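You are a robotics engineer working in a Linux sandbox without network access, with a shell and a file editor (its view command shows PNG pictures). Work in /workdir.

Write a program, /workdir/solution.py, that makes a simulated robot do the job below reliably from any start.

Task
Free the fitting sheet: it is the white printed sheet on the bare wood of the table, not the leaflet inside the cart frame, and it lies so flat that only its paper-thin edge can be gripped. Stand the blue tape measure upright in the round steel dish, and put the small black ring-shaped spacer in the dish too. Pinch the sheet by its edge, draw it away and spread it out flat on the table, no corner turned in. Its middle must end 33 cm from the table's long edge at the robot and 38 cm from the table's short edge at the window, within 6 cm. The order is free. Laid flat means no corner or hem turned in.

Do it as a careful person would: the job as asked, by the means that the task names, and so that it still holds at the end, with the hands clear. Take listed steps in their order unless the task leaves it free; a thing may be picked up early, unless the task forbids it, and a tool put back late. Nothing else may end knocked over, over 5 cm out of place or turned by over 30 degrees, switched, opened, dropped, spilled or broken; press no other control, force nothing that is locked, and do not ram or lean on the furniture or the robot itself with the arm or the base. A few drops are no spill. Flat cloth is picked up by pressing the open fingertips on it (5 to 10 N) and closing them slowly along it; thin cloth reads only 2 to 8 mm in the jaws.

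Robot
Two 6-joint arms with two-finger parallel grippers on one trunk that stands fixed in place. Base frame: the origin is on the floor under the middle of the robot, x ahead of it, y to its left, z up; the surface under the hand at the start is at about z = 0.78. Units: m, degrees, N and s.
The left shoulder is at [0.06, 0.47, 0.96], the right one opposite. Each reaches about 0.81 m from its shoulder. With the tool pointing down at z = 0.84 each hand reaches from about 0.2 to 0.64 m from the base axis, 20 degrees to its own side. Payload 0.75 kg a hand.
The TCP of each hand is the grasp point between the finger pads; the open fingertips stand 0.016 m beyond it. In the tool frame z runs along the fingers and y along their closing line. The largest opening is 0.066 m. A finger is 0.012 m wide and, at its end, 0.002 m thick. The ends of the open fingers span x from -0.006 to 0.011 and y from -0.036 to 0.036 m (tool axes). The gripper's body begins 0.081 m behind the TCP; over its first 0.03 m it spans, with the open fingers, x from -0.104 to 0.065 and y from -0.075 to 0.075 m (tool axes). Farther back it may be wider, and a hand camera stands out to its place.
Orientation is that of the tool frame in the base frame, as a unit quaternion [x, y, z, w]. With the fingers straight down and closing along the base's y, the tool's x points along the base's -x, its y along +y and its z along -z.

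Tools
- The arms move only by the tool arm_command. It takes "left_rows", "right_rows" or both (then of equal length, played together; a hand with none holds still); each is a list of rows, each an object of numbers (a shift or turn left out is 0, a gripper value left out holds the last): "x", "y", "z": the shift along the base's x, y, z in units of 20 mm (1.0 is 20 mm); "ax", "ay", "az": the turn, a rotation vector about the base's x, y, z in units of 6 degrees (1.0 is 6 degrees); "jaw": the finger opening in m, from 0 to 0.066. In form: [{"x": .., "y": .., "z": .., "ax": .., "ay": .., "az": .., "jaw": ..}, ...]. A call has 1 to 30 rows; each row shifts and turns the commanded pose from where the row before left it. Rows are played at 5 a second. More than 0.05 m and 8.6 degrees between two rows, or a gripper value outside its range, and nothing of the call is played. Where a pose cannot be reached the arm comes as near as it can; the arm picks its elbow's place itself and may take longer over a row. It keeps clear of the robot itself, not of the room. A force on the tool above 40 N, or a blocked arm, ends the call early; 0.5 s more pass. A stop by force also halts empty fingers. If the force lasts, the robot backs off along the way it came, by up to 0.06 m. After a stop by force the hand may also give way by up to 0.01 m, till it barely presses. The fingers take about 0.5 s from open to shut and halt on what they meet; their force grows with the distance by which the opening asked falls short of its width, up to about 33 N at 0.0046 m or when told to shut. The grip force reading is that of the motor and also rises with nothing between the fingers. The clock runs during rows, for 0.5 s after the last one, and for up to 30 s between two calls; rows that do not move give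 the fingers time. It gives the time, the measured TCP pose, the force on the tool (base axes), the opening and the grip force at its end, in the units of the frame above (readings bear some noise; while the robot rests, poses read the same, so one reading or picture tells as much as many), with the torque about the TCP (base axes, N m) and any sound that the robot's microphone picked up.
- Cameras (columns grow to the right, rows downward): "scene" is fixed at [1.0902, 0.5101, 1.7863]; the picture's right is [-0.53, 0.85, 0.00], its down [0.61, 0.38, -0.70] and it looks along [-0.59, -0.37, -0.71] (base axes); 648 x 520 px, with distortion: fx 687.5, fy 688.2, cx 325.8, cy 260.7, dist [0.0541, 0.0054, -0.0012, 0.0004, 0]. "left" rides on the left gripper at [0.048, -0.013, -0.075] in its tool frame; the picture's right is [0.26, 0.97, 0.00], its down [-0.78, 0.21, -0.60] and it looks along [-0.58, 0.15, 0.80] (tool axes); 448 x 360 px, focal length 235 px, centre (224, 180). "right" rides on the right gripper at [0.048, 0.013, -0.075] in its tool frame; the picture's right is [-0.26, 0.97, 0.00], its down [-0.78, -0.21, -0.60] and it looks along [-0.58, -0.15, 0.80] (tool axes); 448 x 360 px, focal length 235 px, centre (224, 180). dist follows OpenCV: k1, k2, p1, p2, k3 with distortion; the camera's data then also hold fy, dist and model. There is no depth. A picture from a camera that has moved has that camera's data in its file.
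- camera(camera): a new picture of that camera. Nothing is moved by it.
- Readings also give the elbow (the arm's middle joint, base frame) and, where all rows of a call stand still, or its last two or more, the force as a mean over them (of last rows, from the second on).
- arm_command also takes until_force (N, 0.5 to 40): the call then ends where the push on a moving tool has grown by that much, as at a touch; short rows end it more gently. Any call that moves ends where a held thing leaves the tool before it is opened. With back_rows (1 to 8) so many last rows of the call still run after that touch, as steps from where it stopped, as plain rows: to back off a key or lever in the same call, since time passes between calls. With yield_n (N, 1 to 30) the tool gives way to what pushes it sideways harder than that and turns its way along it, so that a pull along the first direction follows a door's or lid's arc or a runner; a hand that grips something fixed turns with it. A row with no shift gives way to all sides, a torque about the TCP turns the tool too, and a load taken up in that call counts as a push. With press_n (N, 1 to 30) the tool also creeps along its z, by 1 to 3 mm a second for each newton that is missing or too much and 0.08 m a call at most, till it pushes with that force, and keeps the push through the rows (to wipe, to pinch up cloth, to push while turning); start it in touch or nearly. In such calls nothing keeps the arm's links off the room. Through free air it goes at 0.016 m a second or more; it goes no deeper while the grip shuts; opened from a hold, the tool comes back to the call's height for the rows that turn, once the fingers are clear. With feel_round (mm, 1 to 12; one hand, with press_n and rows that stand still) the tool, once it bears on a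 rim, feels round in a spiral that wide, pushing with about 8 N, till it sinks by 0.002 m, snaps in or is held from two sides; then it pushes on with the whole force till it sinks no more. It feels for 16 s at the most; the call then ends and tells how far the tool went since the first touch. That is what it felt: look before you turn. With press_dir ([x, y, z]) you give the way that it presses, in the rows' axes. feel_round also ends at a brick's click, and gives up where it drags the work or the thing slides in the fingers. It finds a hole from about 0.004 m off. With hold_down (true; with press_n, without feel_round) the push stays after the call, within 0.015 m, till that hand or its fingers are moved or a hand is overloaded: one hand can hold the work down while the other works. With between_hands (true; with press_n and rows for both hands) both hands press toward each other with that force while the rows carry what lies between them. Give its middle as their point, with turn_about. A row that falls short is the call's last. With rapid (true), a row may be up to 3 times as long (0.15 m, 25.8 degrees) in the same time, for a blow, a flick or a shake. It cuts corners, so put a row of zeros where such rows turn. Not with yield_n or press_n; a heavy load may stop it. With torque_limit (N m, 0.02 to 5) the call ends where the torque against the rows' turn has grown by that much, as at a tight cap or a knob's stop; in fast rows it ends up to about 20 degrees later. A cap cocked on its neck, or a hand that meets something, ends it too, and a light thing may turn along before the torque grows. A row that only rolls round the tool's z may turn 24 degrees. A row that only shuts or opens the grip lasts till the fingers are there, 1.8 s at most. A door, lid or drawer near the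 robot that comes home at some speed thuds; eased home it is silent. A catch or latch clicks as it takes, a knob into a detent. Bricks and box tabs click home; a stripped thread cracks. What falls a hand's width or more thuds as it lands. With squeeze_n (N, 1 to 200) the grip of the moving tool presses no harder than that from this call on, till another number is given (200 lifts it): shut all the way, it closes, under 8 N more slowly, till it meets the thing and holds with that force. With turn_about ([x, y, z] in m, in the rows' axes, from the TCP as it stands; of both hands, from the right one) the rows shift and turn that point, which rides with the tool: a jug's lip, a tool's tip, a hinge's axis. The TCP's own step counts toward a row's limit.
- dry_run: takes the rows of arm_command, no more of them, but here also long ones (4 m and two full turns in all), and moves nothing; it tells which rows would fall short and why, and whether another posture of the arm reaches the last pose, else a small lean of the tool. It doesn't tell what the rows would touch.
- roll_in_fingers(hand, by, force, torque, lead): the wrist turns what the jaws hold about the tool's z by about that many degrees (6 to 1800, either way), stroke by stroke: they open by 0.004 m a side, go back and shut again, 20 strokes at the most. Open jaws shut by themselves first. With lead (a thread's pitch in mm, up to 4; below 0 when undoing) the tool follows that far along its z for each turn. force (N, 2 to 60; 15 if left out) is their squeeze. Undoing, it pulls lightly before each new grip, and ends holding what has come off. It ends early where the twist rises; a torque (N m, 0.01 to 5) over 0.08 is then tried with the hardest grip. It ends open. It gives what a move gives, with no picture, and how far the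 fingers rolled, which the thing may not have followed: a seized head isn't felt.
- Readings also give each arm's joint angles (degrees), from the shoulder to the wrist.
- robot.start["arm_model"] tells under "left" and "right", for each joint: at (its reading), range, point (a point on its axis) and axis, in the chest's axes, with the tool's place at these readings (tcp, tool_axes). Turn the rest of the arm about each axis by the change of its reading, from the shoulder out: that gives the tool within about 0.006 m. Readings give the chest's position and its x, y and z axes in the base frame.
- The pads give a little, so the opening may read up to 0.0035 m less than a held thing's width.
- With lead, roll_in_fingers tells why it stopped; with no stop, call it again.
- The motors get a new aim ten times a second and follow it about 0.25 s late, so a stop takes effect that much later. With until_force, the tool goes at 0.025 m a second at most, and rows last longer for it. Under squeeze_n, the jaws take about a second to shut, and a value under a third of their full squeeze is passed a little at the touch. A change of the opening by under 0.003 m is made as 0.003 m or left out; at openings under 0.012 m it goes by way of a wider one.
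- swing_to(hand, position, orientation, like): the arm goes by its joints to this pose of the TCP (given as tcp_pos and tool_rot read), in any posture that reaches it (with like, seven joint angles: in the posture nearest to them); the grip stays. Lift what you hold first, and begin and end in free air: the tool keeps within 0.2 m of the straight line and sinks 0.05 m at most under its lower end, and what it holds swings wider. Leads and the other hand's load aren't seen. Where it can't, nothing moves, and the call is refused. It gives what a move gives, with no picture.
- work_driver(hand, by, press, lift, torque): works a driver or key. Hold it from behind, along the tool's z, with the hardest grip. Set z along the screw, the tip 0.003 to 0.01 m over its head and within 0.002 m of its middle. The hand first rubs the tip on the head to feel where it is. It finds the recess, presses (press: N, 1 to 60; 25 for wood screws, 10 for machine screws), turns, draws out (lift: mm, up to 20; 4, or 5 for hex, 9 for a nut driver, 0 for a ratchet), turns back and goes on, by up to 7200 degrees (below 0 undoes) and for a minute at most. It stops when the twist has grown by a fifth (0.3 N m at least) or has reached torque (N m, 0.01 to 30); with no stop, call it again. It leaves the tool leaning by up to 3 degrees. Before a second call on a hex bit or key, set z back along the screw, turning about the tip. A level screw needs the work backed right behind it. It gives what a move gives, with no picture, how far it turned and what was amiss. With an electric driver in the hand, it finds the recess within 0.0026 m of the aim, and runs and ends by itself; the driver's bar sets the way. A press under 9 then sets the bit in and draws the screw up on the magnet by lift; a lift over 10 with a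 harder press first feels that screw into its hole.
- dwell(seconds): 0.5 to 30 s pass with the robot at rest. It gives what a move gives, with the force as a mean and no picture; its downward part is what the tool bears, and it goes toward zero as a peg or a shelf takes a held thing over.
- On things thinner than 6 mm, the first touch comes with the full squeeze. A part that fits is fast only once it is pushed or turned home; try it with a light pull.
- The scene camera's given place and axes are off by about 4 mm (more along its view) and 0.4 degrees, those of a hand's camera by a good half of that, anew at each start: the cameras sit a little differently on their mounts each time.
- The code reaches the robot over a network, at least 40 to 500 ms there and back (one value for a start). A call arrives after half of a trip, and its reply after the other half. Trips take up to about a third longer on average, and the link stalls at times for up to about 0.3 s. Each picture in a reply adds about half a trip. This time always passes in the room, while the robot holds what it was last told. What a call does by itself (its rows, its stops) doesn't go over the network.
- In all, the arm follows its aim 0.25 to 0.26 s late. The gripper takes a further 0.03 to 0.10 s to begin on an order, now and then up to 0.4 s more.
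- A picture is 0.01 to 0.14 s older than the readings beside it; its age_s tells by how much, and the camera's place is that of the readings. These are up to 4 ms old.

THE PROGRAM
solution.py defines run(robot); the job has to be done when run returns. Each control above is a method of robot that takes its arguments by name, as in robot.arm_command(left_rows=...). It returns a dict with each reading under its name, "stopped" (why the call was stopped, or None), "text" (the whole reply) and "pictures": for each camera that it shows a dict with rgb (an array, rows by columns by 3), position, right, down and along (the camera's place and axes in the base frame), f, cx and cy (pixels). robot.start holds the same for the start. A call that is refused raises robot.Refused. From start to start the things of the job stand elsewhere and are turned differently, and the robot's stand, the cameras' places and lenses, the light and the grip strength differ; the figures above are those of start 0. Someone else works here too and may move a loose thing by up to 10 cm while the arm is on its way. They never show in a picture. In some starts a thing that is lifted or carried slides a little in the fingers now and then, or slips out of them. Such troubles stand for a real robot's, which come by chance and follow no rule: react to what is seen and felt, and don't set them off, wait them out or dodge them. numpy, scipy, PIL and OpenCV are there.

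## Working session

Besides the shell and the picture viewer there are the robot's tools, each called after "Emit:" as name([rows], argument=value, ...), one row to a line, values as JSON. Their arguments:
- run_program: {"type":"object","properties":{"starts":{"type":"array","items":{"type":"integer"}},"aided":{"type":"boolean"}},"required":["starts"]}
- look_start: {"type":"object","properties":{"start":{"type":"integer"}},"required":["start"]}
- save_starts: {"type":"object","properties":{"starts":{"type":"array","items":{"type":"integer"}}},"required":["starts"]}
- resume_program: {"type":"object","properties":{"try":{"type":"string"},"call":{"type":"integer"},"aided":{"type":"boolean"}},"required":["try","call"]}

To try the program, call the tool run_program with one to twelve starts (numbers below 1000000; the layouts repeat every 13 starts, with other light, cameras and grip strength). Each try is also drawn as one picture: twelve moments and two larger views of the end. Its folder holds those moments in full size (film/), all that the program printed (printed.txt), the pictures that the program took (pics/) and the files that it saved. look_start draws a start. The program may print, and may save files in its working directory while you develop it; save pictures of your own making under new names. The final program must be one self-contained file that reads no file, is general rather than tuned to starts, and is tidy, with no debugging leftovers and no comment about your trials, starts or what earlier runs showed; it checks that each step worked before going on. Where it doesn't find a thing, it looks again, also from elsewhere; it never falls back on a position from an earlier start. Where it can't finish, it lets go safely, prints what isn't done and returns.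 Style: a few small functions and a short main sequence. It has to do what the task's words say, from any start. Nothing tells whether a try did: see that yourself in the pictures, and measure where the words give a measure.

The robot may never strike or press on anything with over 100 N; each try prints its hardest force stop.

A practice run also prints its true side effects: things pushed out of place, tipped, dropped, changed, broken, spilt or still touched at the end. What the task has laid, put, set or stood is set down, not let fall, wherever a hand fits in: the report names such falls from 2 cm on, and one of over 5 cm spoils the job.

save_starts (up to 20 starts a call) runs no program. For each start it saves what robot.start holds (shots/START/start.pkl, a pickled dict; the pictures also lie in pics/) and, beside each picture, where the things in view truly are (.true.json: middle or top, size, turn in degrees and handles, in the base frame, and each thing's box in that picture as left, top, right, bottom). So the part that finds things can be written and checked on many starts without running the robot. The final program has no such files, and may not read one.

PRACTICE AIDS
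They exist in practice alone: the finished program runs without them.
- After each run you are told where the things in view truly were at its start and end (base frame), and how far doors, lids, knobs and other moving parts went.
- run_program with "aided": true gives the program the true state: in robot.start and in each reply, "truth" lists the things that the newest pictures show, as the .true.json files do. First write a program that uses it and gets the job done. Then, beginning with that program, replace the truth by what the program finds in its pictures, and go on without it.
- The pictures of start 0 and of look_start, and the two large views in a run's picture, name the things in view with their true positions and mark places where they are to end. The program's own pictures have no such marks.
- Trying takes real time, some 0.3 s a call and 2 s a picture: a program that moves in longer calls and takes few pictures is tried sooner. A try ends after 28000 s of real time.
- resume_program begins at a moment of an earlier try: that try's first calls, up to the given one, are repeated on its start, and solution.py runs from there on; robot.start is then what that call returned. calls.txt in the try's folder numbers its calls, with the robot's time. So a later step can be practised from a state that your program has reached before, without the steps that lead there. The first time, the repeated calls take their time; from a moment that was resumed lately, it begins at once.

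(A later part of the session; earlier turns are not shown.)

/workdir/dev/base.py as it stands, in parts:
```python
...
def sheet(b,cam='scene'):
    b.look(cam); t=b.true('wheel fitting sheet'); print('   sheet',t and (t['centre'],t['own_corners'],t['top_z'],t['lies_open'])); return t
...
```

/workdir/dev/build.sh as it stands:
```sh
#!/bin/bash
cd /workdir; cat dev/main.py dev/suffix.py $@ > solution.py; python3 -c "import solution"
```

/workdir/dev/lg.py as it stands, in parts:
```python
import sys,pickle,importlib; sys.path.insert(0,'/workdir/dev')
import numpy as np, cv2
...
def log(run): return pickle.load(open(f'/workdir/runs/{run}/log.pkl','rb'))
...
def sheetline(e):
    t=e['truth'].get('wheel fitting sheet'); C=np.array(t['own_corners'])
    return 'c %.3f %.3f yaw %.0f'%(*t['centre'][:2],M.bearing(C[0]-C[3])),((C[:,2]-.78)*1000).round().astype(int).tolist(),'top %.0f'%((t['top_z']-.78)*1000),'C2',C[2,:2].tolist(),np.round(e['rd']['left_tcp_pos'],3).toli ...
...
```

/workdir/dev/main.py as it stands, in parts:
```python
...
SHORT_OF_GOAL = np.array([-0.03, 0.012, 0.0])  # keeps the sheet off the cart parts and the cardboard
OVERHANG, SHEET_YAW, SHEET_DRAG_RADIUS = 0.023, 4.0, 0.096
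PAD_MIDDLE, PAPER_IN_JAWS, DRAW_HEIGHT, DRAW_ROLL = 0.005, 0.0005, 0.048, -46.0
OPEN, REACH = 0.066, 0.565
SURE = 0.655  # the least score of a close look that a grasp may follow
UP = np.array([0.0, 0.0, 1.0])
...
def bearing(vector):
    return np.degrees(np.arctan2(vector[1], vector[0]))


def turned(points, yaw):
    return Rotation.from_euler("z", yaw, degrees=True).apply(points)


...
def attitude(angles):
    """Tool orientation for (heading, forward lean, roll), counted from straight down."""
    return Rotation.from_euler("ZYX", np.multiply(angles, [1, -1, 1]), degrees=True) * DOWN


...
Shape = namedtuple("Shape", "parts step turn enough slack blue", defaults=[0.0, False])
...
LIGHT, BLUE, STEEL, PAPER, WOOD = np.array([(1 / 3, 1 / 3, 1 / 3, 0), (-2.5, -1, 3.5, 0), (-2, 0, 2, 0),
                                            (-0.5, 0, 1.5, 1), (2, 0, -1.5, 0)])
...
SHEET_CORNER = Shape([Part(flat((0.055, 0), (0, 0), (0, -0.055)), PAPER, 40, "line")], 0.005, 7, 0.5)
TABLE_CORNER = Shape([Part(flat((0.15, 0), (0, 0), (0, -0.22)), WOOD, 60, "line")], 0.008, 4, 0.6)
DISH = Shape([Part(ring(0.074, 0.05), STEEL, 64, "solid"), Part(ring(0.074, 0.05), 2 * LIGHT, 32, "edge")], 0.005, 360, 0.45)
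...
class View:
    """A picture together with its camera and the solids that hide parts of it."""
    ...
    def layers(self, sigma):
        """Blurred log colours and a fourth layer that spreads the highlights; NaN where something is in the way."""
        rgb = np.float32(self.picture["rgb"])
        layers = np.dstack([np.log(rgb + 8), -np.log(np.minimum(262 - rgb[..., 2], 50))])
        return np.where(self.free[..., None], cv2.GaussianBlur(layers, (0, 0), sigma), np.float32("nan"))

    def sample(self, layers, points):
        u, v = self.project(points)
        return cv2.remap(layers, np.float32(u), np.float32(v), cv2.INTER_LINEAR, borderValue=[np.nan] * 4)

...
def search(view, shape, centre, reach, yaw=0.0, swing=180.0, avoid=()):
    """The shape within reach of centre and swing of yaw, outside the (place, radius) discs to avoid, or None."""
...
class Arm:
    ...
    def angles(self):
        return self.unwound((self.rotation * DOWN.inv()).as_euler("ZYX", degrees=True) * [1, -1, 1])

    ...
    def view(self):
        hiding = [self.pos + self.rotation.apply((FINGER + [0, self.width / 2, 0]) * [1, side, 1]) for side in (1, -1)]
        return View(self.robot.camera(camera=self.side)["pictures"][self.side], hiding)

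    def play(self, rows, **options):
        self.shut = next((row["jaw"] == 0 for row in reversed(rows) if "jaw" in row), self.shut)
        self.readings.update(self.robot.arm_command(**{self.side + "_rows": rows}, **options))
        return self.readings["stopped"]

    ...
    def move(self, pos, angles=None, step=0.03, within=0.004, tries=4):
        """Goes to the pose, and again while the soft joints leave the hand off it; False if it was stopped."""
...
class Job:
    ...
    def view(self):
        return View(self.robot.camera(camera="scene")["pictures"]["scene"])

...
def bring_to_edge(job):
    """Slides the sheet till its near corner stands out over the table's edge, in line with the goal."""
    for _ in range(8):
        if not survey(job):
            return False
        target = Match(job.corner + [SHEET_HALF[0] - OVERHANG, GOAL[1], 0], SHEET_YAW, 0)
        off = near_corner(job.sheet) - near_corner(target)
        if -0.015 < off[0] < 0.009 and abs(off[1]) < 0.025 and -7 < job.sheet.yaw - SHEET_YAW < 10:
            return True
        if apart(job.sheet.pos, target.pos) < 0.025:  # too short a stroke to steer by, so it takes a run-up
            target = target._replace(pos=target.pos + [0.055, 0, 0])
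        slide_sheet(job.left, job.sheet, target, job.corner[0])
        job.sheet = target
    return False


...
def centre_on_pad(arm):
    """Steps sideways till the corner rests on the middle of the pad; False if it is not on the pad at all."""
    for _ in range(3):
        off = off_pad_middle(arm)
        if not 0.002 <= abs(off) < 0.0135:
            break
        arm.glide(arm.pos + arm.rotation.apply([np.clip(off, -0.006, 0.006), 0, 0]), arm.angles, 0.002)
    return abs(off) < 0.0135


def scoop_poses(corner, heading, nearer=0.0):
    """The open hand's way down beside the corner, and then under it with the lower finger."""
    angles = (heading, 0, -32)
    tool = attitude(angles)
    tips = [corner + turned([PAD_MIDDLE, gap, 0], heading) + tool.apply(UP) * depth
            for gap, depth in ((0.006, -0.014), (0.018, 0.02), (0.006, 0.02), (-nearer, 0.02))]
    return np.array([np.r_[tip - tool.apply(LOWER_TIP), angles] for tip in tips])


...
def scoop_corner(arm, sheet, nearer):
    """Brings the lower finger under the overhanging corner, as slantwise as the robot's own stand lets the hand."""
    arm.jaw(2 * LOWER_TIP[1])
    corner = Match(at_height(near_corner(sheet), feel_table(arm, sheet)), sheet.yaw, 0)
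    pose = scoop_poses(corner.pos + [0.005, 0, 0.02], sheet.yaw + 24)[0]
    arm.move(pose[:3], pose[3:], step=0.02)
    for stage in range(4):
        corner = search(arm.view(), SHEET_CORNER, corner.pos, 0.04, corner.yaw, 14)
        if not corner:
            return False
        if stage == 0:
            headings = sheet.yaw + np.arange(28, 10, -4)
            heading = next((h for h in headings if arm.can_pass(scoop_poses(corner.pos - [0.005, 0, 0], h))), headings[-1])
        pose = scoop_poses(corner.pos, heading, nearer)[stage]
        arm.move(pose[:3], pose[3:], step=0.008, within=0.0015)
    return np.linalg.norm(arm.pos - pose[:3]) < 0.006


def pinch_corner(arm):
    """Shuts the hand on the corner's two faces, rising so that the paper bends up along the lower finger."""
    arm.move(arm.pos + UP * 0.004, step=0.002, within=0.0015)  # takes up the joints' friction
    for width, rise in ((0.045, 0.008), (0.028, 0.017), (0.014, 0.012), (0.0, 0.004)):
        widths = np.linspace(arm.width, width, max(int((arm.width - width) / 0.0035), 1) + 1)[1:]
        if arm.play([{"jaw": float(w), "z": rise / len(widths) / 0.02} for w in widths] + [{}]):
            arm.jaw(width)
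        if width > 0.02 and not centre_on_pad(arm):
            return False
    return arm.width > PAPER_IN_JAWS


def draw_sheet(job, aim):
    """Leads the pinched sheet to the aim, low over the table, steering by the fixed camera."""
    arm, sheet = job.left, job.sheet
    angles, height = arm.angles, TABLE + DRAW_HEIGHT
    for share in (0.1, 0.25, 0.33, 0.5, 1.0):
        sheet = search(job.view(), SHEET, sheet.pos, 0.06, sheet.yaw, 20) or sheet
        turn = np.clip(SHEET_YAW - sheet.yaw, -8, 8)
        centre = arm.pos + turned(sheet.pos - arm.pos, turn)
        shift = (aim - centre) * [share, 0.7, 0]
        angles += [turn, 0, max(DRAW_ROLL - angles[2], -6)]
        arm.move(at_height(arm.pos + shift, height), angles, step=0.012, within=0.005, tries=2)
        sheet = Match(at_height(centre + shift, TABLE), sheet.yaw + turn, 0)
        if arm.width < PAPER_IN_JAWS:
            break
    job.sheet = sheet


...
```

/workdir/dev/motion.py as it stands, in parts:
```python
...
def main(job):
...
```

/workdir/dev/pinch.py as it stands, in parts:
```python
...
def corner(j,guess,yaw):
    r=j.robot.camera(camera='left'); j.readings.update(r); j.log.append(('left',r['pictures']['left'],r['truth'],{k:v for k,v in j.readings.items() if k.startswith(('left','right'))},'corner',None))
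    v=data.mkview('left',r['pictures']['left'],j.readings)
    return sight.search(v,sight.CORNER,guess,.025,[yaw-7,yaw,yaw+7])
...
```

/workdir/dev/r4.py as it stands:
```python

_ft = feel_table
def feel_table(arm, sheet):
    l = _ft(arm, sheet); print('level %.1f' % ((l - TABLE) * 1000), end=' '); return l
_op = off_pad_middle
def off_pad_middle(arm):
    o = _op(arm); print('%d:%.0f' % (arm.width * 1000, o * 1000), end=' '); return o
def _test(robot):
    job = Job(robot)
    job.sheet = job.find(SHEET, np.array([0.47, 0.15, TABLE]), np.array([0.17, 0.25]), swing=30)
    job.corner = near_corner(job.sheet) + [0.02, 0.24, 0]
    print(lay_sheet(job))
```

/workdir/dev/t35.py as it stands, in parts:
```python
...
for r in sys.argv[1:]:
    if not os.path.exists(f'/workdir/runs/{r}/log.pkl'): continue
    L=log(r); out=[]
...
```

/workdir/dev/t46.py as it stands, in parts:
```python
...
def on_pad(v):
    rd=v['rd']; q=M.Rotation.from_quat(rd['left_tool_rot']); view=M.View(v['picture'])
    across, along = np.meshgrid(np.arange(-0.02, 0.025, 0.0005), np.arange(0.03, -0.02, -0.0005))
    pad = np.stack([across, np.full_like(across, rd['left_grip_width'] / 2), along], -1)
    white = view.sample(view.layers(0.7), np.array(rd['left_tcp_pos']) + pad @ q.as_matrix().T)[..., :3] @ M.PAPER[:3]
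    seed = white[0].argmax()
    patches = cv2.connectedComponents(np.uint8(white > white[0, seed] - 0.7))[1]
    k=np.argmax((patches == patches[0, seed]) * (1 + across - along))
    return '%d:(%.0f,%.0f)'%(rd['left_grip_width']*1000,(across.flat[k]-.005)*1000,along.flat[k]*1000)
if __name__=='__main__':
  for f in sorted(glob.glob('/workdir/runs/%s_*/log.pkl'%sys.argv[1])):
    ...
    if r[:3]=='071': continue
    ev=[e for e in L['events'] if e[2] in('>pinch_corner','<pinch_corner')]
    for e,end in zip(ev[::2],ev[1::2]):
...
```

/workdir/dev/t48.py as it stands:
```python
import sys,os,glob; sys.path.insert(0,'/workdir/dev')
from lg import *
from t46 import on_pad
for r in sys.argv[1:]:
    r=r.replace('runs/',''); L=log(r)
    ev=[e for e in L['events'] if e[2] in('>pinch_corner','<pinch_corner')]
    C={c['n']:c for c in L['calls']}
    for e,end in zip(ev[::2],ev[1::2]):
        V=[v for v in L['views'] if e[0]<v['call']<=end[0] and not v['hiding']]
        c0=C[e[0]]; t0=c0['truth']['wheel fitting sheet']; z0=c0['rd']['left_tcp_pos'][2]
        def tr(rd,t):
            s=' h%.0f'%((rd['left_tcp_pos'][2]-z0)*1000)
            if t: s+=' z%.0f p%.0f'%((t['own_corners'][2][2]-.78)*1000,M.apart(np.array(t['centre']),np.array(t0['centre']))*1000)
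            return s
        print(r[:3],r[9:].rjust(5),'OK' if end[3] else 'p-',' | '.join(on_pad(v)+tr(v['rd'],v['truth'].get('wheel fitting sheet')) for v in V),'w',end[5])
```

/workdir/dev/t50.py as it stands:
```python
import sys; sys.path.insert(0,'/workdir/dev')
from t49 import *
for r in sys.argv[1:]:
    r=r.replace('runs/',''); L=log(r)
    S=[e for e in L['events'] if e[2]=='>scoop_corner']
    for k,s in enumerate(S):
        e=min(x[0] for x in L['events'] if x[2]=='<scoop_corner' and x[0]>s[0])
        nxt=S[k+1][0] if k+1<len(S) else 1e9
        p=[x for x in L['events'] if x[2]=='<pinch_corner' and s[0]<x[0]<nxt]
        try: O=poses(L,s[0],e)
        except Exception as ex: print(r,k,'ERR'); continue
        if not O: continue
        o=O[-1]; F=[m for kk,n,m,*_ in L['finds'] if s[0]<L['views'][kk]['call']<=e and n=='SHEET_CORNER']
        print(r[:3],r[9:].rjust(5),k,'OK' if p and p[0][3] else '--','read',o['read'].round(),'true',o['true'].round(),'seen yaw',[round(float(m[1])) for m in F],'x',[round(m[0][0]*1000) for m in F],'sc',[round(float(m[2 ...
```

View /workdir/view/a.png

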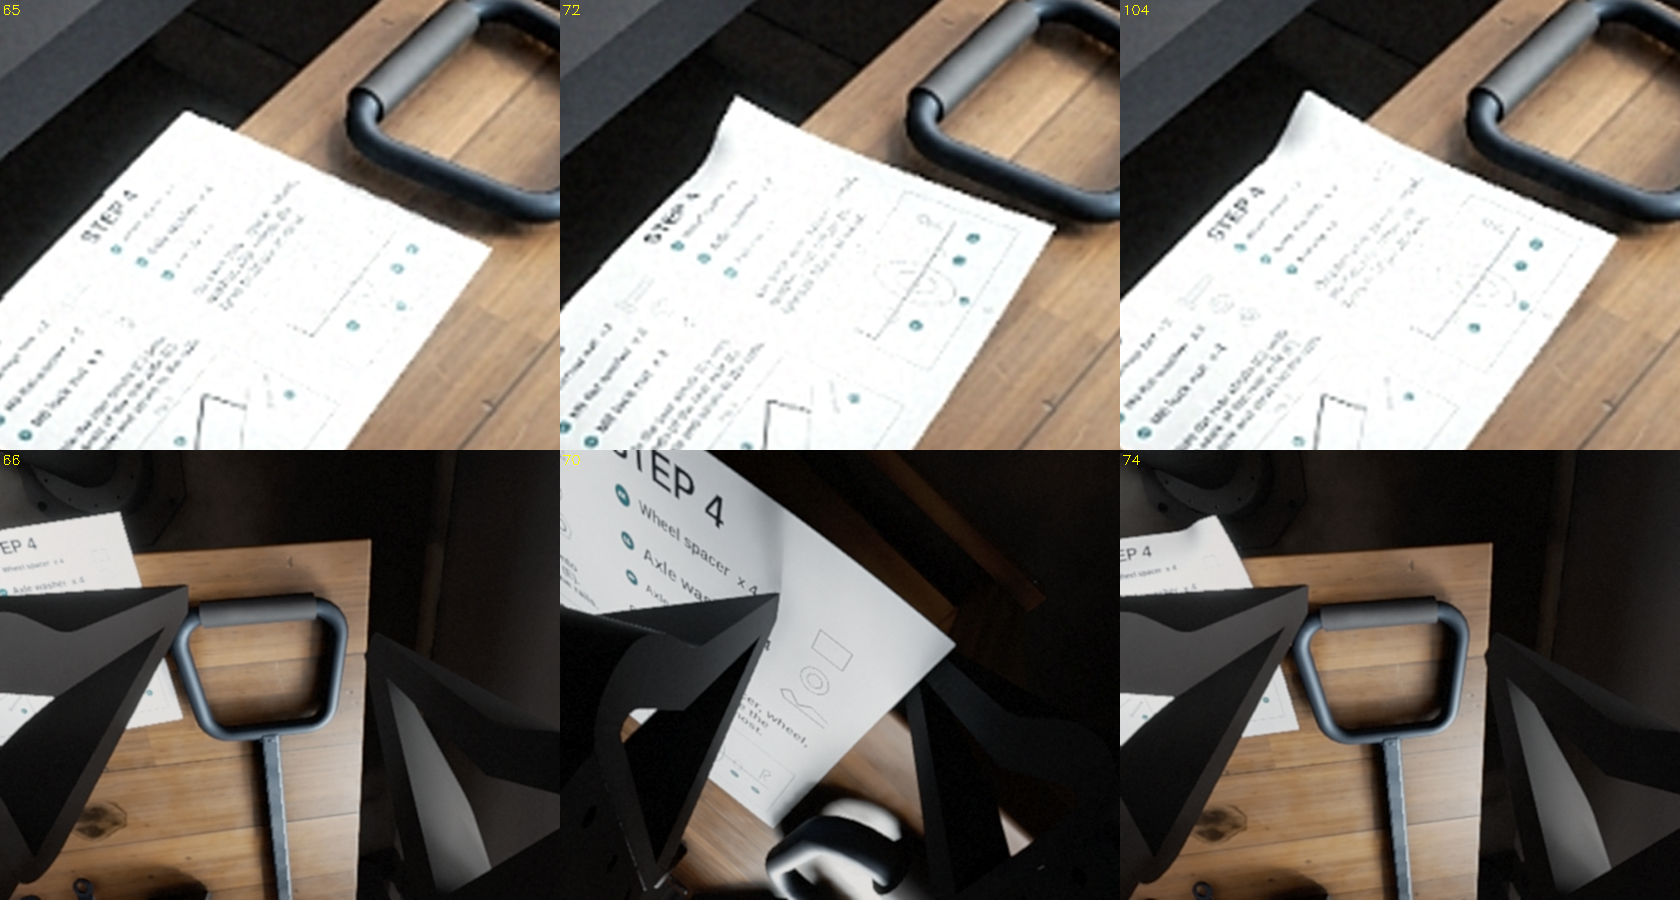

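```bash
cd /workdir && cp dev/main.py dev/main_096.py && python3 - <<'E'
s=open('dev/main.py').read()
s=s.replace('''PAD_MIDDLE, PAPER_IN_JAWS, DRAW_HEIGHT, DRAW_ROLL = 0.005, 0.0005, 0.048, -46.0
''','''PAD_MIDDLE, PAPER_IN_JAWS, DRAW_HEIGHT = 0.005, 0.0005, 0.048
SCOOP_LEAN, SCOOP_ROLL, DRAW_ROLL = -8.0, -34.0, -46.0
''')
s=s.replace('''TABLE_CORNER = Shape(''','''SHEET_CORNER_CLOSE = SHEET_CORNER._replace(enough=0.75)
TABLE_CORNER = Shape(''')
s=s.replace("angles = (heading, 0, -32)","angles = (heading, SCOOP_LEAN, SCOOP_ROLL)")
s=s.replace('''        corner = search(arm.view(), SHEET_CORNER, corner.pos, 0.04, corner.yaw, 14)
        if not corner:
            return False
        if stage == 0:
            headings = sheet.yaw + np.arange(28, 10, -4)
''','''        corner = search(arm.view(), SHEET_CORNER_CLOSE, corner.pos, 0.04, corner.yaw, 14)
        if not corner:
            return False
        if stage < 2:
            headings = corner.yaw + np.arange(24, 8, -3)
''')
s=s.replace('''    arm.move(arm.pos + UP * 0.004, step=0.002, within=0.0015)  # takes up the joints' friction
''','''    up = -attitude((arm.angles[0], SCOOP_LEAN, 0)).apply(UP)
    arm.move(arm.pos + up * 0.004, step=0.002, within=0.0015)  # takes up the joints' friction
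''')
s=s.replace('''        if arm.play([{"jaw": float(w), "z": rise / len(widths) / 0.02} for w in widths] + [{}]):
''','''        step = dict(zip("xyz", map(float, up * rise / len(widths) / 0.02)))
        if arm.play([dict(step, jaw=float(w)) for w in widths] + [{}]):
''')
open('dev/main.py','w').write(s)
for f in ('dev/t49.py','dev/t50.py'):
    t=open(f).read().replace("n=='SHEET_CORNER'","n.startswith('SHEET_CORNER')"); open(f,'w').write(t)
E
dev/build.sh dev/r4.py; diff dev/main.py dev/main_096.py
```

```text
18,19c18
< PAD_MIDDLE, PAPER_IN_JAWS, DRAW_HEIGHT = 0.005, 0.0005, 0.048
< SCOOP_LEAN, SCOOP_ROLL, DRAW_ROLL = -8.0, -34.0, -46.0
---
> PAD_MIDDLE, PAPER_IN_JAWS, DRAW_HEIGHT, DRAW_ROLL = 0.005, 0.0005, 0.048, -46.0
107d105
< SHEET_CORNER_CLOSE = SHEET_CORNER._replace(enough=0.75)
701c699
<     angles = (heading, SCOOP_LEAN, SCOOP_ROLL)
---
>     angles = (heading, 0, -32)
725c723
<         corner = search(arm.view(), SHEET_CORNER_CLOSE, corner.pos, 0.04, corner.yaw, 14)
---
>         corner = search(arm.view(), SHEET_CORNER, corner.pos, 0.04, corner.yaw, 14)
728,729c726,727
<         if stage < 2:
<             headings = corner.yaw + np.arange(24, 8, -3)
---
>         if stage == 0:
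>             headings = sheet.yaw + np.arange(28, 10, -4)
738,739c736
<     up = -attitude((arm.angles[0], SCOOP_LEAN, 0)).apply(UP)
<     arm.move(arm.pos + up * 0.004, step=0.002, within=0.0015)  # takes up the joints' friction
---
>     arm.move(arm.pos + UP * 0.004, step=0.002, within=0.0015)  # takes up the joints' friction
742,743c739
<         step = dict(zip("xyz", map(float, up * rise / len(widths) / 0.02)))
<         if arm.play([dict(step, jaw=float(w)) for w in widths] + [{}]):
---
>         if arm.play([{"jaw": float(w), "z": rise / len(widths) / 0.02} for w in widths] + [{}]):
```

Emit:
resume_program(try="087_start3001", call=159, aided=true)

```text
start 3001: the program ran to its end; ended at 386 s after 174 calls; force stops 0; side effects: none; picture: runs/097_start3001/film.png
truly, at the start (base frame, m): tape measure middle [0.435, 0.221, 0.814], turned 177.0 degrees; parts dish top [0.38, -0.14, 0.802], turned 90.0 degrees; wheel spacer middle [0.332, 0.072, 0.791], turned 63.0 degrees; wheel fitting sheet middle [0.415, 0.135, 0.78], its own corners [[0.533, 0.001, 0.78], [0.513, 0.284, 0.78], [0.297, 0.269, 0.78], [0.317, -0.014, 0.78]], 100% lying open; assembly table right end top [0.61, 0.14, 0.78], turned 90.0 degrees; steel parts dish middle [0.38, -0.14, 0.809], turned 90.0 degrees; lock nut middle [0.513, -0.218, 0.849], turned 90.0 degrees
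truly, at the end (base frame, m): tape measure middle [0.395, -0.136, 0.836], turned 91.0 degrees; wheel spacer middle [0.354, -0.135, 0.813], turned 0.0 degrees; wheel fitting sheet middle [0.581, 0.147, 0.78], its own corners [[0.667, -0.01, 0.78], [0.709, 0.271, 0.78], [0.495, 0.303, 0.78], [0.454, 0.022, 0.78]], 100% lying open; assembly table right end top [0.61, 0.14, 0.78], turned 90.0 degrees; steel parts dish middle [0.38, -0.14, 0.809], turned 90.0 degrees; lock nut middle [0.513, -0.218, 0.849], turned 90.0 degrees
level 9.3 44:4 44:4 44:8 28:6 28:4 28:-11 level 9.1 45:12 45:11 45:9 27:-12 27:3 27:8 True
sur+ bri+ sco+ pin- sur+ sli sur+ sli sur+ bri+ sco+ pin+ dra lie+ stops 0
```

```bash
cd /workdir && python3 dev/t50.py 097_start3001; python3 dev/t49.py 097_start3001:0 097_start3001:1; python3 dev/t48.py 097_start3001; python3 dev/pv2.py 097_start3001:0 097_start3001:1
```

```text
097  3001 0 -- read [ 30.  -8. -34.] true [ 15.  -1. -30.] seen yaw [15, 15, 17, 17] x [237, 240, 248, 248] sc [0.92, 0.92, 0.92, 0.9]
097  3001 1 OK read [ 33.  -8. -34.] true [ 18.  -1. -30.] seen yaw [14, 15, 17, 17] x [242, 245, 253, 252] sc [0.92, 0.92, 0.93, 0.9]
097_start3001:0
  read [ 27.7  -8.  -34.4] true [ 14.1   1.2 -32.1] tip read [246, 300, 824] true [10, 24, 38]    believed [17, 26, 35]    corner in tool true [17, 3, 43]     believed [17, 4, 43]     [70, 15, 28, 21]
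  read [ 29.6  -7.9 -34.1] true [ 15.4   0.6 -31.2] tip read [231, 284, 801] true [-10, 11, 15]   believed [-6, 12, 11]    corner in tool true [-7, -4, 20]    believed [-4, -4, 16]    94
  read [ 30.3  -8.1 -34. ] true [ 15.2  -1.1 -30.2] tip read [234, 278, 773] true [-14, 6, -13]   believed [-13, 5, -16]   corner in tool true [-12, -15, -6]  believed [-9, -16, -10]  53
  read [ 30.   -8.  -34.1] true [ 15.2  -0.8 -30.4] tip read [249, 271, 774] true [0, -2, -12]    believed [0, -2, -15]    corner in tool true [0, -4, -12]    believed [2, -7, -14]    56
097_start3001:1
  read [ 27.2  -8.2 -34.4] true [ 13.6   0.7 -31.8] tip read [249, 302, 822] true [9, 26, 38]     believed [15, 27, 33]    corner in tool true [15, 1, 44]     believed [15, 1, 43]     [70, 15, 27, 22]
  read [ 32.7  -7.8 -33.8] true [ 18.5   0.6 -30.9] tip read [236, 284, 801] true [-10, 11, 16]   believed [-6, 12, 11]    corner in tool true [-6, -3, 21]    believed [-4, -5, 16]    110
  read [ 33.2  -8.3 -33.1] true [ 18.1  -1.4 -29.3] tip read [236, 280, 771] true [-17, 8, -14]   believed [-15, 7, -18]   corner in tool true [-13, -18, -6]  believed [-10, -20, -11] 51
  read [ 33.   -7.9 -34.1] true [ 18.   -0.7 -30.4] tip read [255, 273, 774] true [2, -1, -11]    believed [2, -1, -15]    corner in tool true [1, -5, -10]    believed [4, -7, -13]    52
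097  3001 p- 44:(4,-0) h10 z16 p2 | 44:(4,-1) h13 z19 p4 | 44:(8,7) h15 z12 p10 | 28:(5,20) h30 z30 p14 | 28:(4,21) h32 z32 p15 | 28:(2,22) h33 z33 p17 w 0.0
097  3001 OK 45:(12,-2) h14 z19 p4 | 45:(11,-3) h16 z20 p4 | 45:(9,-0) h17 z20 p5 | 27:(5,18) h31 z36 p11 | 27:(12,23) h32 z35 p11 | 27:(14,21) h32 z34 p12 w 0.0015
097_start3001:0 25 [0.247 0.275 0.83 ] [0.235 0.286 0.778] [0.353, 0.153, 0.78]
097_start3001:0 33 [0.25  0.269 0.802] [0.235 0.286 0.778] [0.353, 0.153, 0.78]
097_start3001:0 36 [0.265 0.262 0.803] [0.235 0.286 0.778] [0.353, 0.153, 0.78]
097_start3001:0 44 [0.267 0.254 0.811] [0.236 0.276 0.796] [0.356, 0.148, 0.781]
097_start3001:0 46 [0.267 0.252 0.814] [0.236 0.274 0.799] [0.357, 0.147, 0.781]
097_start3001:0 48 [0.265 0.248 0.816] [0.233 0.265 0.792] [0.359, 0.141, 0.781]
097_start3001:1 120 [0.252 0.276 0.83 ] [0.239 0.286 0.778] [0.357, 0.153, 0.78]
097_start3001:1 128 [0.253 0.271 0.8  ] [0.239 0.286 0.778] [0.357, 0.153, 0.78]
097_start3001:1 131 [0.271 0.264 0.803] [0.239 0.286 0.778] [0.357, 0.153, 0.78]
097_start3001:1 138 [0.278 0.25  0.817] [0.239 0.269 0.799] [0.363, 0.144, 0.781]
097_start3001:1 140 [0.275 0.247 0.819] [0.237 0.266 0.8  ] [0.362, 0.143, 0.781]
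097_start3001:1 142 [0.271 0.243 0.819] [0.234 0.262 0.8  ] [0.362, 0.142, 0.781]
```

View /workdir/view/a.png

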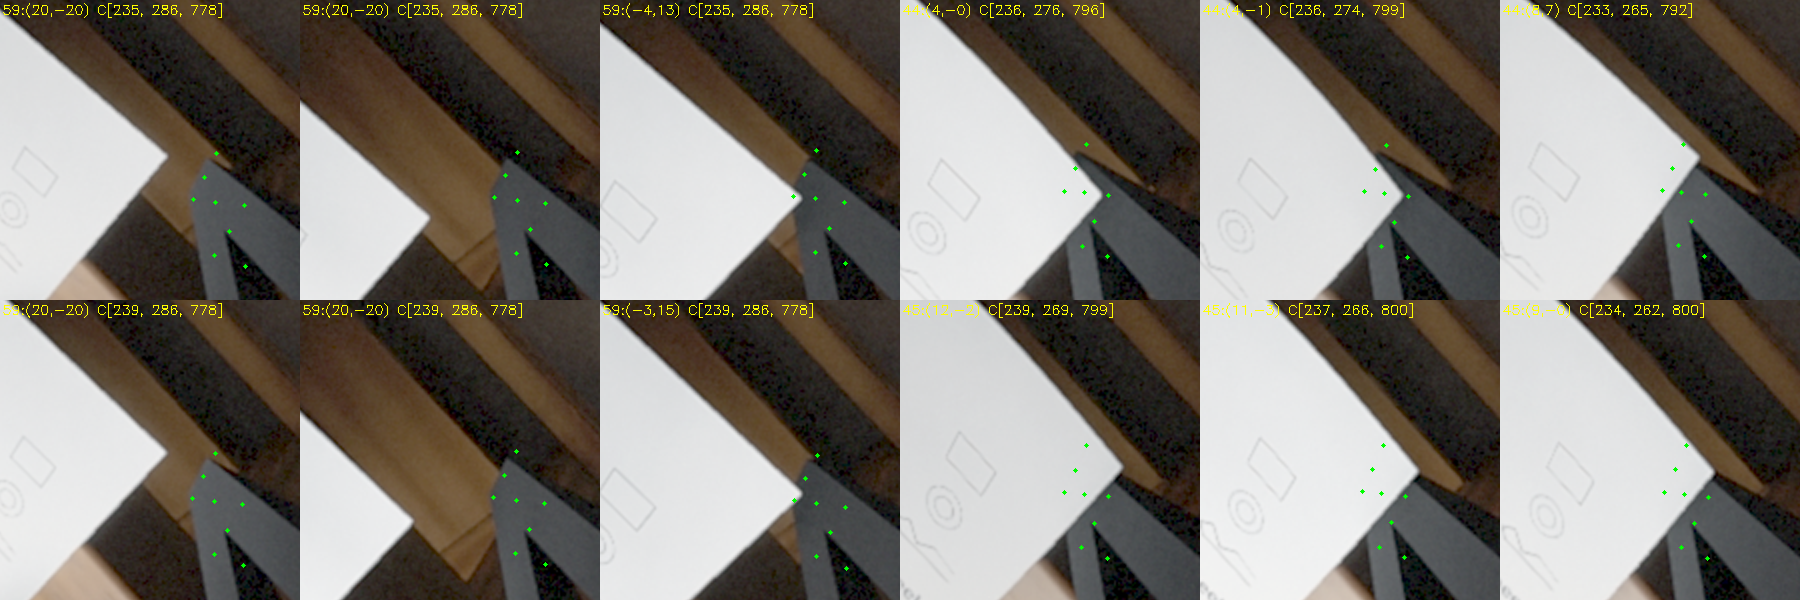

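```bash
cd /workdir && cat > dev/t53.py <<'E'
import sys; sys.path.insert(0,'/workdir/dev')
from lg import *
for r in sys.argv[1:]:
    r=r.replace('runs/',''); L=log(r); F=L['finds']; out=[]
    for (k,n,m,_),(k2,n2,t,_) in zip(F,F[1:]):
        if n=='SHEET_CORNER' and n2=='TABLE_CORNER' and k==k2:
            d=M.turned(t[0]-m[0],-t[1]); tr=L['views'][k]['truth'].get('wheel fitting sheet')
            s='%.0f/%.0f/%.0f'%(d[0]*1000,d[1]*1000,m[1]-t[1])
            if tr:
                C=np.array(tr['own_corners']); g=L['views'][k]['truth'].get('assembly table right end')
                s+='[%.0f/%.0f]'%(280-C[2,0]*1000,M.bearing(C[0]-C[3]))
            out.append(s)
    print(r[:3],r[9:].rjust(5),' '.join(out))
E
python3 dev/t53.py runs/085_* runs/087_* runs/08[89]_* runs/09[0-57]_*
```

```text
085  2012 
085  2014 -21/244/4 38/246/8
085  2015 -15/249/5 35/245/7
085  2016 -15/252/5 34/243/6
085  2017 -20/245/4 35/244/6
085  2018 -15/251/7 34/242/5 28/260/8 -188/233/-10 33/254/13
085  2020 -13/253/4 35/244/4
085  2021 -15/253/4 36/243/5
087  2012 -21/255/5 37/239/1
087  3000 -18/250/3 39/244/2
087  3001 -19/257/6 41/242/6 45/278/12 -13/256/12 39/241/5 5/260/4 35/242/6 39/265/18 34/265/15 33/263/13 33/265/14 34/264/14
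087  3002 -11/253/5 36/245/7 -224/199/-27 12/230/-4 -34/231/-1 28/240/3
087  3003 -19/246/3 38/242/7
087  3004 -16/252/6 33/238/3
087  3005 -14/255/3 38/240/5 42/279/10 -19/253/7 45/246/8 60/283/13 -18/266/10 51/250/10 -16/257/8 46/248/9 58/282/16 -16/263/13 43/244/9
087  3006 -16/256/4 35/243/5
087  3007 -15/250/2 36/241/2
087    49 -18/255/4 40/243/6
088  3001 41/242/6[40/4] 48/266/12[46/9] -19/254/10[-17/8] 42/241/5[40/4] 52/276/14[50/12] -10/262/13[-10/10] 39/240/6[37/4]
089  3005 37/241/4[33/2]
090  3007 35/242/2[34/3]
091  3002 37/244/5[36/5]
092  3001 40/242/5[40/4] 50/274/11[49/11] -18/256/10[-17/9] 41/242/6[39/5] 45/270/10[43/10] 26/274/7[24/6] 34/237/5[33/5]
093  3005 37/240/4[33/2]
094  3007 36/242/3[34/3]
095  3002 37/245/7[36/5]
097  3001 40/243/7[40/4] 55/274/13[56/12] -14/259/12[-14/9] 40/239/4[38/4]
```

```bash
cd /workdir && python3 - <<'E'
s=open('dev/main.py').read()
def R(a,b):
    global s
    assert s.count(a)==1,a
    s=s.replace(a,b)
R("OVERHANG, SHEET_YAW, SHEET_DRAG_RADIUS = 0.023, 4.0, 0.096","OVERHANG, SHEET_DRAG_RADIUS = 0.029, 0.096")
R("SCOOP_LEAN, SCOOP_ROLL, DRAW_ROLL = -8.0, -34.0, -46.0","SCOOP_LEAN, SCOOP_ROLL, DRAW_ROLL, DRAW_YAW = -12.0, -34.0, -46.0, 4.0")
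R("GOAL[1], 0], SHEET_YAW, 0)","GOAL[1], 0], 0, 0)")
R("if -0.015 < off[0] < 0.009 and abs(off[1]) < 0.025 and -7 < job.sheet.yaw - SHEET_YAW < 10:","if -0.012 < off[0] < 0.004 and abs(off[1]) < 0.025 and abs(job.sheet.yaw) < 7:")
R("np.clip(SHEET_YAW - sheet.yaw","np.clip(DRAW_YAW - sheet.yaw")
R("np.arange(24, 8, -3)","np.arange(22, 6, -3)")
R("if not 0.002 <= abs(off) < 0.0135:","if -0.002 < off < 0.005 or abs(off) > 0.0135:")
open('dev/main.py','w').write(s)
E
grep -n SHEET_YAW dev/main.py; dev/build.sh dev/r4.py
```

```text
(no output)
```

Emit:
resume_program(try="087_start3001", call=139, aided=true)

```text
start 3001: the program ran to its end; ended at 262 s after 86 calls; force stops 0; side effects: none; picture: runs/098_start3001/film.png
truly, at the start (base frame, m): tape measure middle [0.435, 0.221, 0.814], turned 177.0 degrees; parts dish top [0.38, -0.14, 0.802], turned 90.0 degrees; wheel spacer middle [0.332, 0.072, 0.791], turned 63.0 degrees; wheel fitting sheet middle [0.415, 0.135, 0.78], its own corners [[0.533, 0.001, 0.78], [0.513, 0.284, 0.78], [0.297, 0.269, 0.78], [0.317, -0.014, 0.78]], 100% lying open; assembly table right end top [0.61, 0.14, 0.78], turned 90.0 degrees; steel parts dish middle [0.38, -0.14, 0.809], turned 90.0 degrees; lock nut middle [0.513, -0.218, 0.849], turned 90.0 degrees
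truly, at the end (base frame, m): tape measure middle [0.395, -0.136, 0.836], turned 91.0 degrees; wheel spacer middle [0.354, -0.135, 0.813], turned 0.0 degrees; wheel fitting sheet middle [0.585, 0.158, 0.78], its own corners [[0.706, 0.027, 0.78], [0.679, 0.31, 0.78], [0.464, 0.29, 0.78], [0.491, 0.007, 0.78]], 100% lying open; assembly table right end top [0.61, 0.14, 0.78], turned 90.0 degrees; steel parts dish middle [0.38, -0.14, 0.809], turned 90.0 degrees; lock nut middle [0.513, -0.218, 0.849], turned 90.0 degrees
level 10.2 44:4 28:9 28:8 28:8 True
sur+ sli sur+ bri+ sco+ pin+ dra lie+ stops 0
```

```bash
cd /workdir && python3 dev/t50.py 098_start3001; python3 dev/t53.py 098_start3001; python3 dev/t48.py 098_start3001; for r in 3005 3007 3002 3003 3000 3004 3006 49 2012; do echo $r $(grep -m1 '>bring_to_edge' runs/087_start$r/events.txt); done
```

```text
098  3001 0 OK read [ 33. -12. -34.] true [ 23.  -5. -31.] seen yaw [11, 11, 12, 12] x [245, 249, 255, 255] sc [0.93, 0.93, 0.93, 0.9]
098  3001 -19/257/5[-17/4] 36/233/1[35/-0]
098  3001 OK 44:(4,2) h11 z16 p4 | 28:(8,0) h27 z37 p5 | 28:(8,1) h31 z40 p7 | 28:(8,4) h33 z42 p9 w 0.0015
3005 169 204 >bring_to_edge
3007 164 181 >bring_to_edge
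3002 167 182 >bring_to_edge
3003 136 171 >bring_to_edge
3000 199 264 >bring_to_edge
3004 131 145 >bring_to_edge
3006 126 154 >bring_to_edge
49 160 193 >bring_to_edge
2012 204 255 >bring_to_edge
```

Emit:
resume_program(try="087_start3005", call=168, aided=true)

```text
start 3005: the program ran to its end; ended at 313 s after 84 calls; force stops 0; side effects: none; picture: runs/099_start3005/film.png
truly, at the start (base frame, m): tape measure middle [0.375, 0.137, 0.814], turned -13.0 degrees; parts dish top [0.38, -0.14, 0.802], turned 90.0 degrees; wheel spacer middle [0.517, 0.082, 0.791], turned 149.0 degrees; wheel fitting sheet middle [0.415, 0.135, 0.78], its own corners [[0.533, 0.001, 0.78], [0.513, 0.284, 0.78], [0.297, 0.269, 0.78], [0.317, -0.014, 0.78]], 100% lying open; assembly table right end top [0.61, 0.14, 0.78], turned 90.0 degrees; steel parts dish middle [0.38, -0.14, 0.809], turned 90.0 degrees; lock nut middle [0.513, -0.218, 0.849], turned 90.0 degrees; tow handle middle [0.762, 0.4, 0.793], turned 90.0 degrees
truly, at the end (base frame, m): tape measure middle [0.402, -0.142, 0.836], turned -84.0 degrees; wheel spacer middle [0.349, -0.141, 0.813], turned 74.0 degrees; wheel fitting sheet middle [0.586, 0.152, 0.78], its own corners [[0.705, 0.019, 0.78], [0.683, 0.302, 0.78], [0.468, 0.285, 0.78], [0.489, 0.002, 0.78]], 100% lying open; assembly table right end top [0.61, 0.14, 0.78], turned 90.0 degrees; steel parts dish middle [0.38, -0.14, 0.809], turned 90.0 degrees; lock nut middle [0.513, -0.218, 0.849], turned 90.0 degrees
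level 10.1 44:-0 28:5 28:6 28:6 True
sur+ sli sur+ bri+ sco+ pin+ dra lie+ stops 0
```

Emit:
resume_program(try="087_start3002", call=166, aided=true)

```text
start 3002: the program ran to its end; ended at 280 s after 81 calls; force stops 0; side effects: none; picture: runs/100_start3002/film.png
truly, at the start (base frame, m): tape measure middle [0.423, 0.082, 0.814], turned -57.0 degrees; parts dish top [0.38, -0.14, 0.802], turned 90.0 degrees; wheel spacer middle [0.459, 0.16, 0.791], turned 158.0 degrees; wheel fitting sheet middle [0.415, 0.135, 0.78], its own corners [[0.533, 0.001, 0.78], [0.513, 0.284, 0.78], [0.297, 0.269, 0.78], [0.317, -0.014, 0.78]], 100% lying open; assembly table right end top [0.61, 0.14, 0.78], turned 90.0 degrees; steel parts dish middle [0.38, -0.14, 0.809], turned 90.0 degrees; lock nut middle [0.513, -0.218, 0.849], turned 90.0 degrees
truly, at the end (base frame, m): tape measure middle [0.392, -0.127, 0.836], turned -89.0 degrees; wheel spacer middle [0.336, -0.131, 0.813], turned 69.0 degrees; wheel fitting sheet middle [0.581, 0.158, 0.78], its own corners [[0.698, 0.024, 0.78], [0.678, 0.307, 0.78], [0.463, 0.292, 0.78], [0.483, 0.009, 0.78]], 100% lying open; assembly table right end top [0.61, 0.14, 0.78], turned 90.0 degrees; steel parts dish middle [0.376, -0.14, 0.809], turned 87.0 degrees; lock nut middle [0.513, -0.218, 0.849], turned 90.0 degrees; lock nut middle [0.333, -0.542, 0.849], turned 90.0 degrees
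level -0.1 45:1 27:1 True
sur+ sli sur+ bri+ sco+ pin+ dra lie+ stops 0
```

Emit:
resume_program(try="087_start3007", call=163, aided=true)

```text
start 3007: the program ran to its end; ended at 329 s after 129 calls; force stops 0; side effects: none; picture: runs/101_start3007/film.png
truly, at the start (base frame, m): tape measure middle [0.485, 0.204, 0.814], turned 78.0 degrees; parts dish top [0.38, -0.09, 0.802], turned 90.0 degrees; wheel spacer middle [0.473, 0.061, 0.791], turned 145.0 degrees; wheel fitting sheet middle [0.415, 0.185, 0.78], its own corners [[0.533, 0.051, 0.78], [0.513, 0.334, 0.78], [0.297, 0.319, 0.78], [0.317, 0.036, 0.78]], 100% lying open; assembly table right end top [0.61, 0.19, 0.78], turned 90.0 degrees; steel parts dish middle [0.38, -0.09, 0.809], turned 90.0 degrees; lock nut middle [0.512, -0.168, 0.849], turned 90.0 degrees
truly, at the end (base frame, m): tape measure middle [0.393, -0.087, 0.836], turned 90.0 degrees; wheel spacer middle [0.351, -0.087, 0.813], turned 78.0 degrees; wheel fitting sheet middle [0.586, 0.196, 0.78], its own corners [[0.705, 0.063, 0.78], [0.683, 0.346, 0.78], [0.467, 0.329, 0.78], [0.49, 0.046, 0.78]], 100% lying open; assembly table right end top [0.61, 0.19, 0.78], turned 90.0 degrees; steel parts dish middle [0.38, -0.09, 0.809], turned 90.0 degrees; lock nut middle [0.512, -0.168, 0.849], turned 90.0 degrees
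level 3.9 44:20 level 4.2 45:-11 45:-4 45:3 28:2 True
sur+ sli sur+ bri+ sco+ pin- sur+ bri+ sco+ pin+ dra lie+ stops 0
```

```bash
cd /workdir && python3 dev/t50.py runs/099_* runs/10[01]_*; python3 dev/t53.py runs/099_* runs/10[01]_*; python3 dev/t48.py runs/099_* runs/10[01]_*;  python3 dev/t49.py 101_start3007:0 101_start3007:1; python3 dev/pv2.py 101_start3007:0 101_start3007:1
```

```text
099  3005 0 OK read [ 30. -12. -34.] true [ 23.  -8. -32.] seen yaw [7, 8, 8, 8] x [250, 252, 255, 255] sc [0.9, 0.92, 0.91, 0.89]
100  3002 0 OK read [ 23. -12. -34.] true [ 21. -12. -36.] seen yaw [2, 1, 1, 2] x [236, 235, 233, 234] sc [0.89, 0.9, 0.92, 0.88]
101  3007 0 -- read [ 28. -12. -34.] true [ 22. -22. -34.] seen yaw [7, 7, 5, 5] x [254, 251, 246, 246] sc [0.9, 0.92, 0.91, 0.89]
101  3007 1 OK read [ 30. -12. -34.] true [ 23. -20. -34.] seen yaw [7, 8, 7, 6] x [262, 259, 254, 258] sc [0.91, 0.91, 0.91, 0.89]
099  3005 -15/254/3[-16/1] 36/233/1[32/-1]
100  3002 -11/253/4[-13/5] 33/237/4[33/1]
101  3007 -15/249/1[-16/3] 37/241/2[37/2] 34/255/4[30/3]
099  3005 OK 44:(-0,4) h10 z15 p4 | 28:(5,3) h25 z35 p4 | 28:(6,5) h29 z37 p6 | 28:(6,4) h32 z40 p7 w 0.0014
100  3002 OK 45:(1,-7) h11 z22 p0 | 27:(1,-4) h25 z40 p2 w 0.0015
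101  3007 p- 44:(-7,18) h11 z11 p8 w 0.0445
101  3007 OK 45:(-12,14) h12 z10 p3 | 45:(-5,13) h15 z16 p4 | 45:(2,12) h16 z18 p4 | 28:(1,16) h25 z30 p4 w 0.0016
101_start3007:0
  read [ 25.8 -12.  -33.8] true [ 19.6 -23.  -32.8] tip read [245, 336, 816] true [-5, 9, 61]     believed [-8, 6, 32]     corner in tool true [-25, 22, 52]   believed [-13, 10, 29]   [67, 4, 3, 42]
  read [ 29.1 -12.3 -33.8] true [ 22.8 -22.6 -33.3] tip read [246, 345, 795] true [-4, 11, 37]    believed [-4, 7, 11]     corner in tool true [-14, 9, 36]    believed [-3, -1, 14]    129
  read [ 28.5 -12.1 -33.8] true [ 21.9 -21.3 -34.3] tip read [244, 342, 768] true [-8, 4, 11]     believed [-2, 1, -15]    corner in tool true [-9, -1, 11]    believed [2, -10, -12]   125
  read [ 28.5 -12.1 -33.8] true [ 21.8 -21.5 -34.2] tip read [245, 335, 768] true [-7, -3, 10]    believed [-1, -5, -16]   corner in tool true [-11, 4, 5]     believed [0, -6, -16]    109
101_start3007:1
  read [ 26.6 -11.8 -33.9] true [ 20.  -21.3 -31.6] tip read [252, 321, 816] true [-6, 7, 57]     believed [-9, 5, 31]     corner in tool true [-24, 20, 49]   believed [-13, 10, 29]   [67, 4, 3, 40]
  read [ 29.  -11.6 -34. ] true [ 22.2 -20.6 -32.4] tip read [258, 330, 797] true [-1, 11, 37]    believed [0, 8, 13]      corner in tool true [-10, 10, 35]   believed [0, 1, 15]      131
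  read [ 29.8 -12.  -33.7] true [ 22.9 -20.  -33.1] tip read [251, 327, 768] true [-10, 2, 7]     believed [-3, 1, -17]    corner in tool true [-10, -3, 7]    believed [1, -11, -13]   113
  read [ 29.9 -12.  -34.3] true [ 23.3 -20.1 -33.6] tip read [254, 319, 769] true [-9, -5, 10]    believed [-4, -5, -15]   corner in tool true [-13, 4, 4]     believed [-3, -6, -15]   99
101_start3007:0 43 [0.264 0.336 0.823] [0.239 0.329 0.778] [0.353, 0.192, 0.78]
101_start3007:0 47 [0.261 0.334 0.797] [0.238 0.328 0.778] [0.353, 0.191, 0.78]
101_start3007:0 52 [0.263 0.327 0.796] [0.238 0.328 0.779] [0.353, 0.191, 0.78]
101_start3007:0 57 [0.269 0.322 0.808] [0.248 0.317 0.791] [0.361, 0.181, 0.78]
101_start3007:1 83 [0.275 0.321 0.825] [0.247 0.313 0.779] [0.363, 0.178, 0.78]
101_start3007:1 89 [0.269 0.318 0.796] [0.247 0.313 0.779] [0.363, 0.178, 0.78]
101_start3007:1 92 [0.272 0.311 0.798] [0.249 0.313 0.78 ] [0.364, 0.177, 0.78]
101_start3007:1 99 [0.281 0.303 0.808] [0.263 0.303 0.79 ] [0.375, 0.165, 0.78]
101_start3007:1 101 [0.289 0.305 0.811] [0.265 0.302 0.796] [0.376, 0.165, 0.781]
101_start3007:1 103 [0.294 0.307 0.812] [0.265 0.301 0.798] [0.376, 0.165, 0.781]
```

View /workdir/view/a.png

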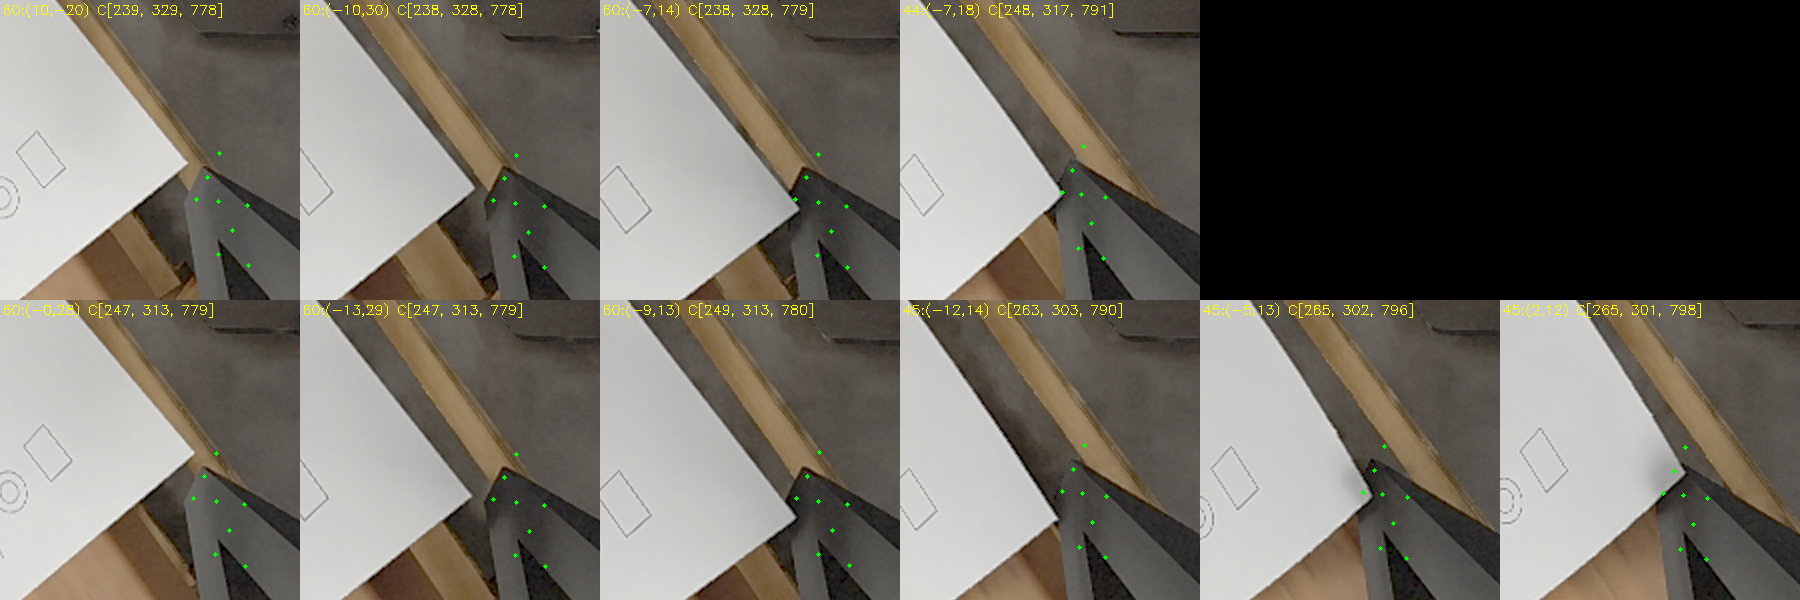

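```bash
cd /workdir && cat dev/t46.py | head -30; cat > dev/t54.py <<'E'
import sys,glob,os; sys.path.insert(0,'/workdir/dev')
from lg import *
def patch(v):
    view=M.View(v['picture']); rd=v['rd']; q=M.Rotation.from_quat(rd['left_tool_rot']); w=rd['left_grip_width']
    across, along = np.meshgrid(np.arange(-0.02, 0.025, 0.0005), np.arange(0.024, -0.02, -0.0005))
    pad = np.stack([across, np.full_like(across, w / 2), along], -1)
    return across,along,view.sample(view.layers(0.7), np.array(rd['left_tcp_pos']) + pad @ q.as_matrix().T)[..., :3] @ M.PAPER[:3]
if __name__=='__main__':
    out=[]
    for r in sorted(os.listdir('runs')):
        if r<'076' or not os.path.exists(f'runs/{r}/log.pkl'): continue
        L=log(r); ev=[e for e in L['events'] if e[2] in('>pinch_corner','<pinch_corner')]
        for e,end in zip(ev[::2],ev[1::2]):
            for v in L['views']:
                if e[0]<v['call']<=end[0] and not v['hiding'] and 'dist' not in v['picture']:
                    out.append((r,v['call'],bool(end[3]),v['rd']['left_grip_width'],patch(v)))
    pickle.dump(out,open('dev/pads.pkl','wb')); print(len(out))
E
python3 dev/t54.py
```

```text
import sys,os,glob; sys.path.insert(0,'/workdir/dev')
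from lg import *
def on_pad(v):
    rd=v['rd']; q=M.Rotation.from_quat(rd['left_tool_rot']); view=M.View(v['picture'])
    across, along = np.meshgrid(np.arange(-0.02, 0.025, 0.0005), np.arange(0.03, -0.02, -0.0005))
    pad = np.stack([across, np.full_like(across, rd['left_grip_width'] / 2), along], -1)
    white = view.sample(view.layers(0.7), np.array(rd['left_tcp_pos']) + pad @ q.as_matrix().T)[..., :3] @ M.PAPER[:3]
    seed = white[0].argmax()
    patches = cv2.connectedComponents(np.uint8(white > white[0, seed] - 0.7))[1]
    k=np.argmax((patches == patches[0, seed]) * (1 + across - along))
    return '%d:(%.0f,%.0f)'%(rd['left_grip_width']*1000,(across.flat[k]-.005)*1000,along.flat[k]*1000)
if __name__=='__main__':
  for f in sorted(glob.glob('/workdir/runs/%s_*/log.pkl'%sys.argv[1])):
    r=f.split('/')[-2]; L=log(r)
    if r[:3]=='071': continue
    ev=[e for e in L['events'] if e[2] in('>pinch_corner','<pinch_corner')]
    for e,end in zip(ev[::2],ev[1::2]):
        V=[v for v in L['views'] if e[0]<v['call']<=end[0] and not v['hiding']]
        print(r[:3],r[9:].rjust(5),'OK' if end[3] else 'p-',*[on_pad(v) for v in V])
319
```

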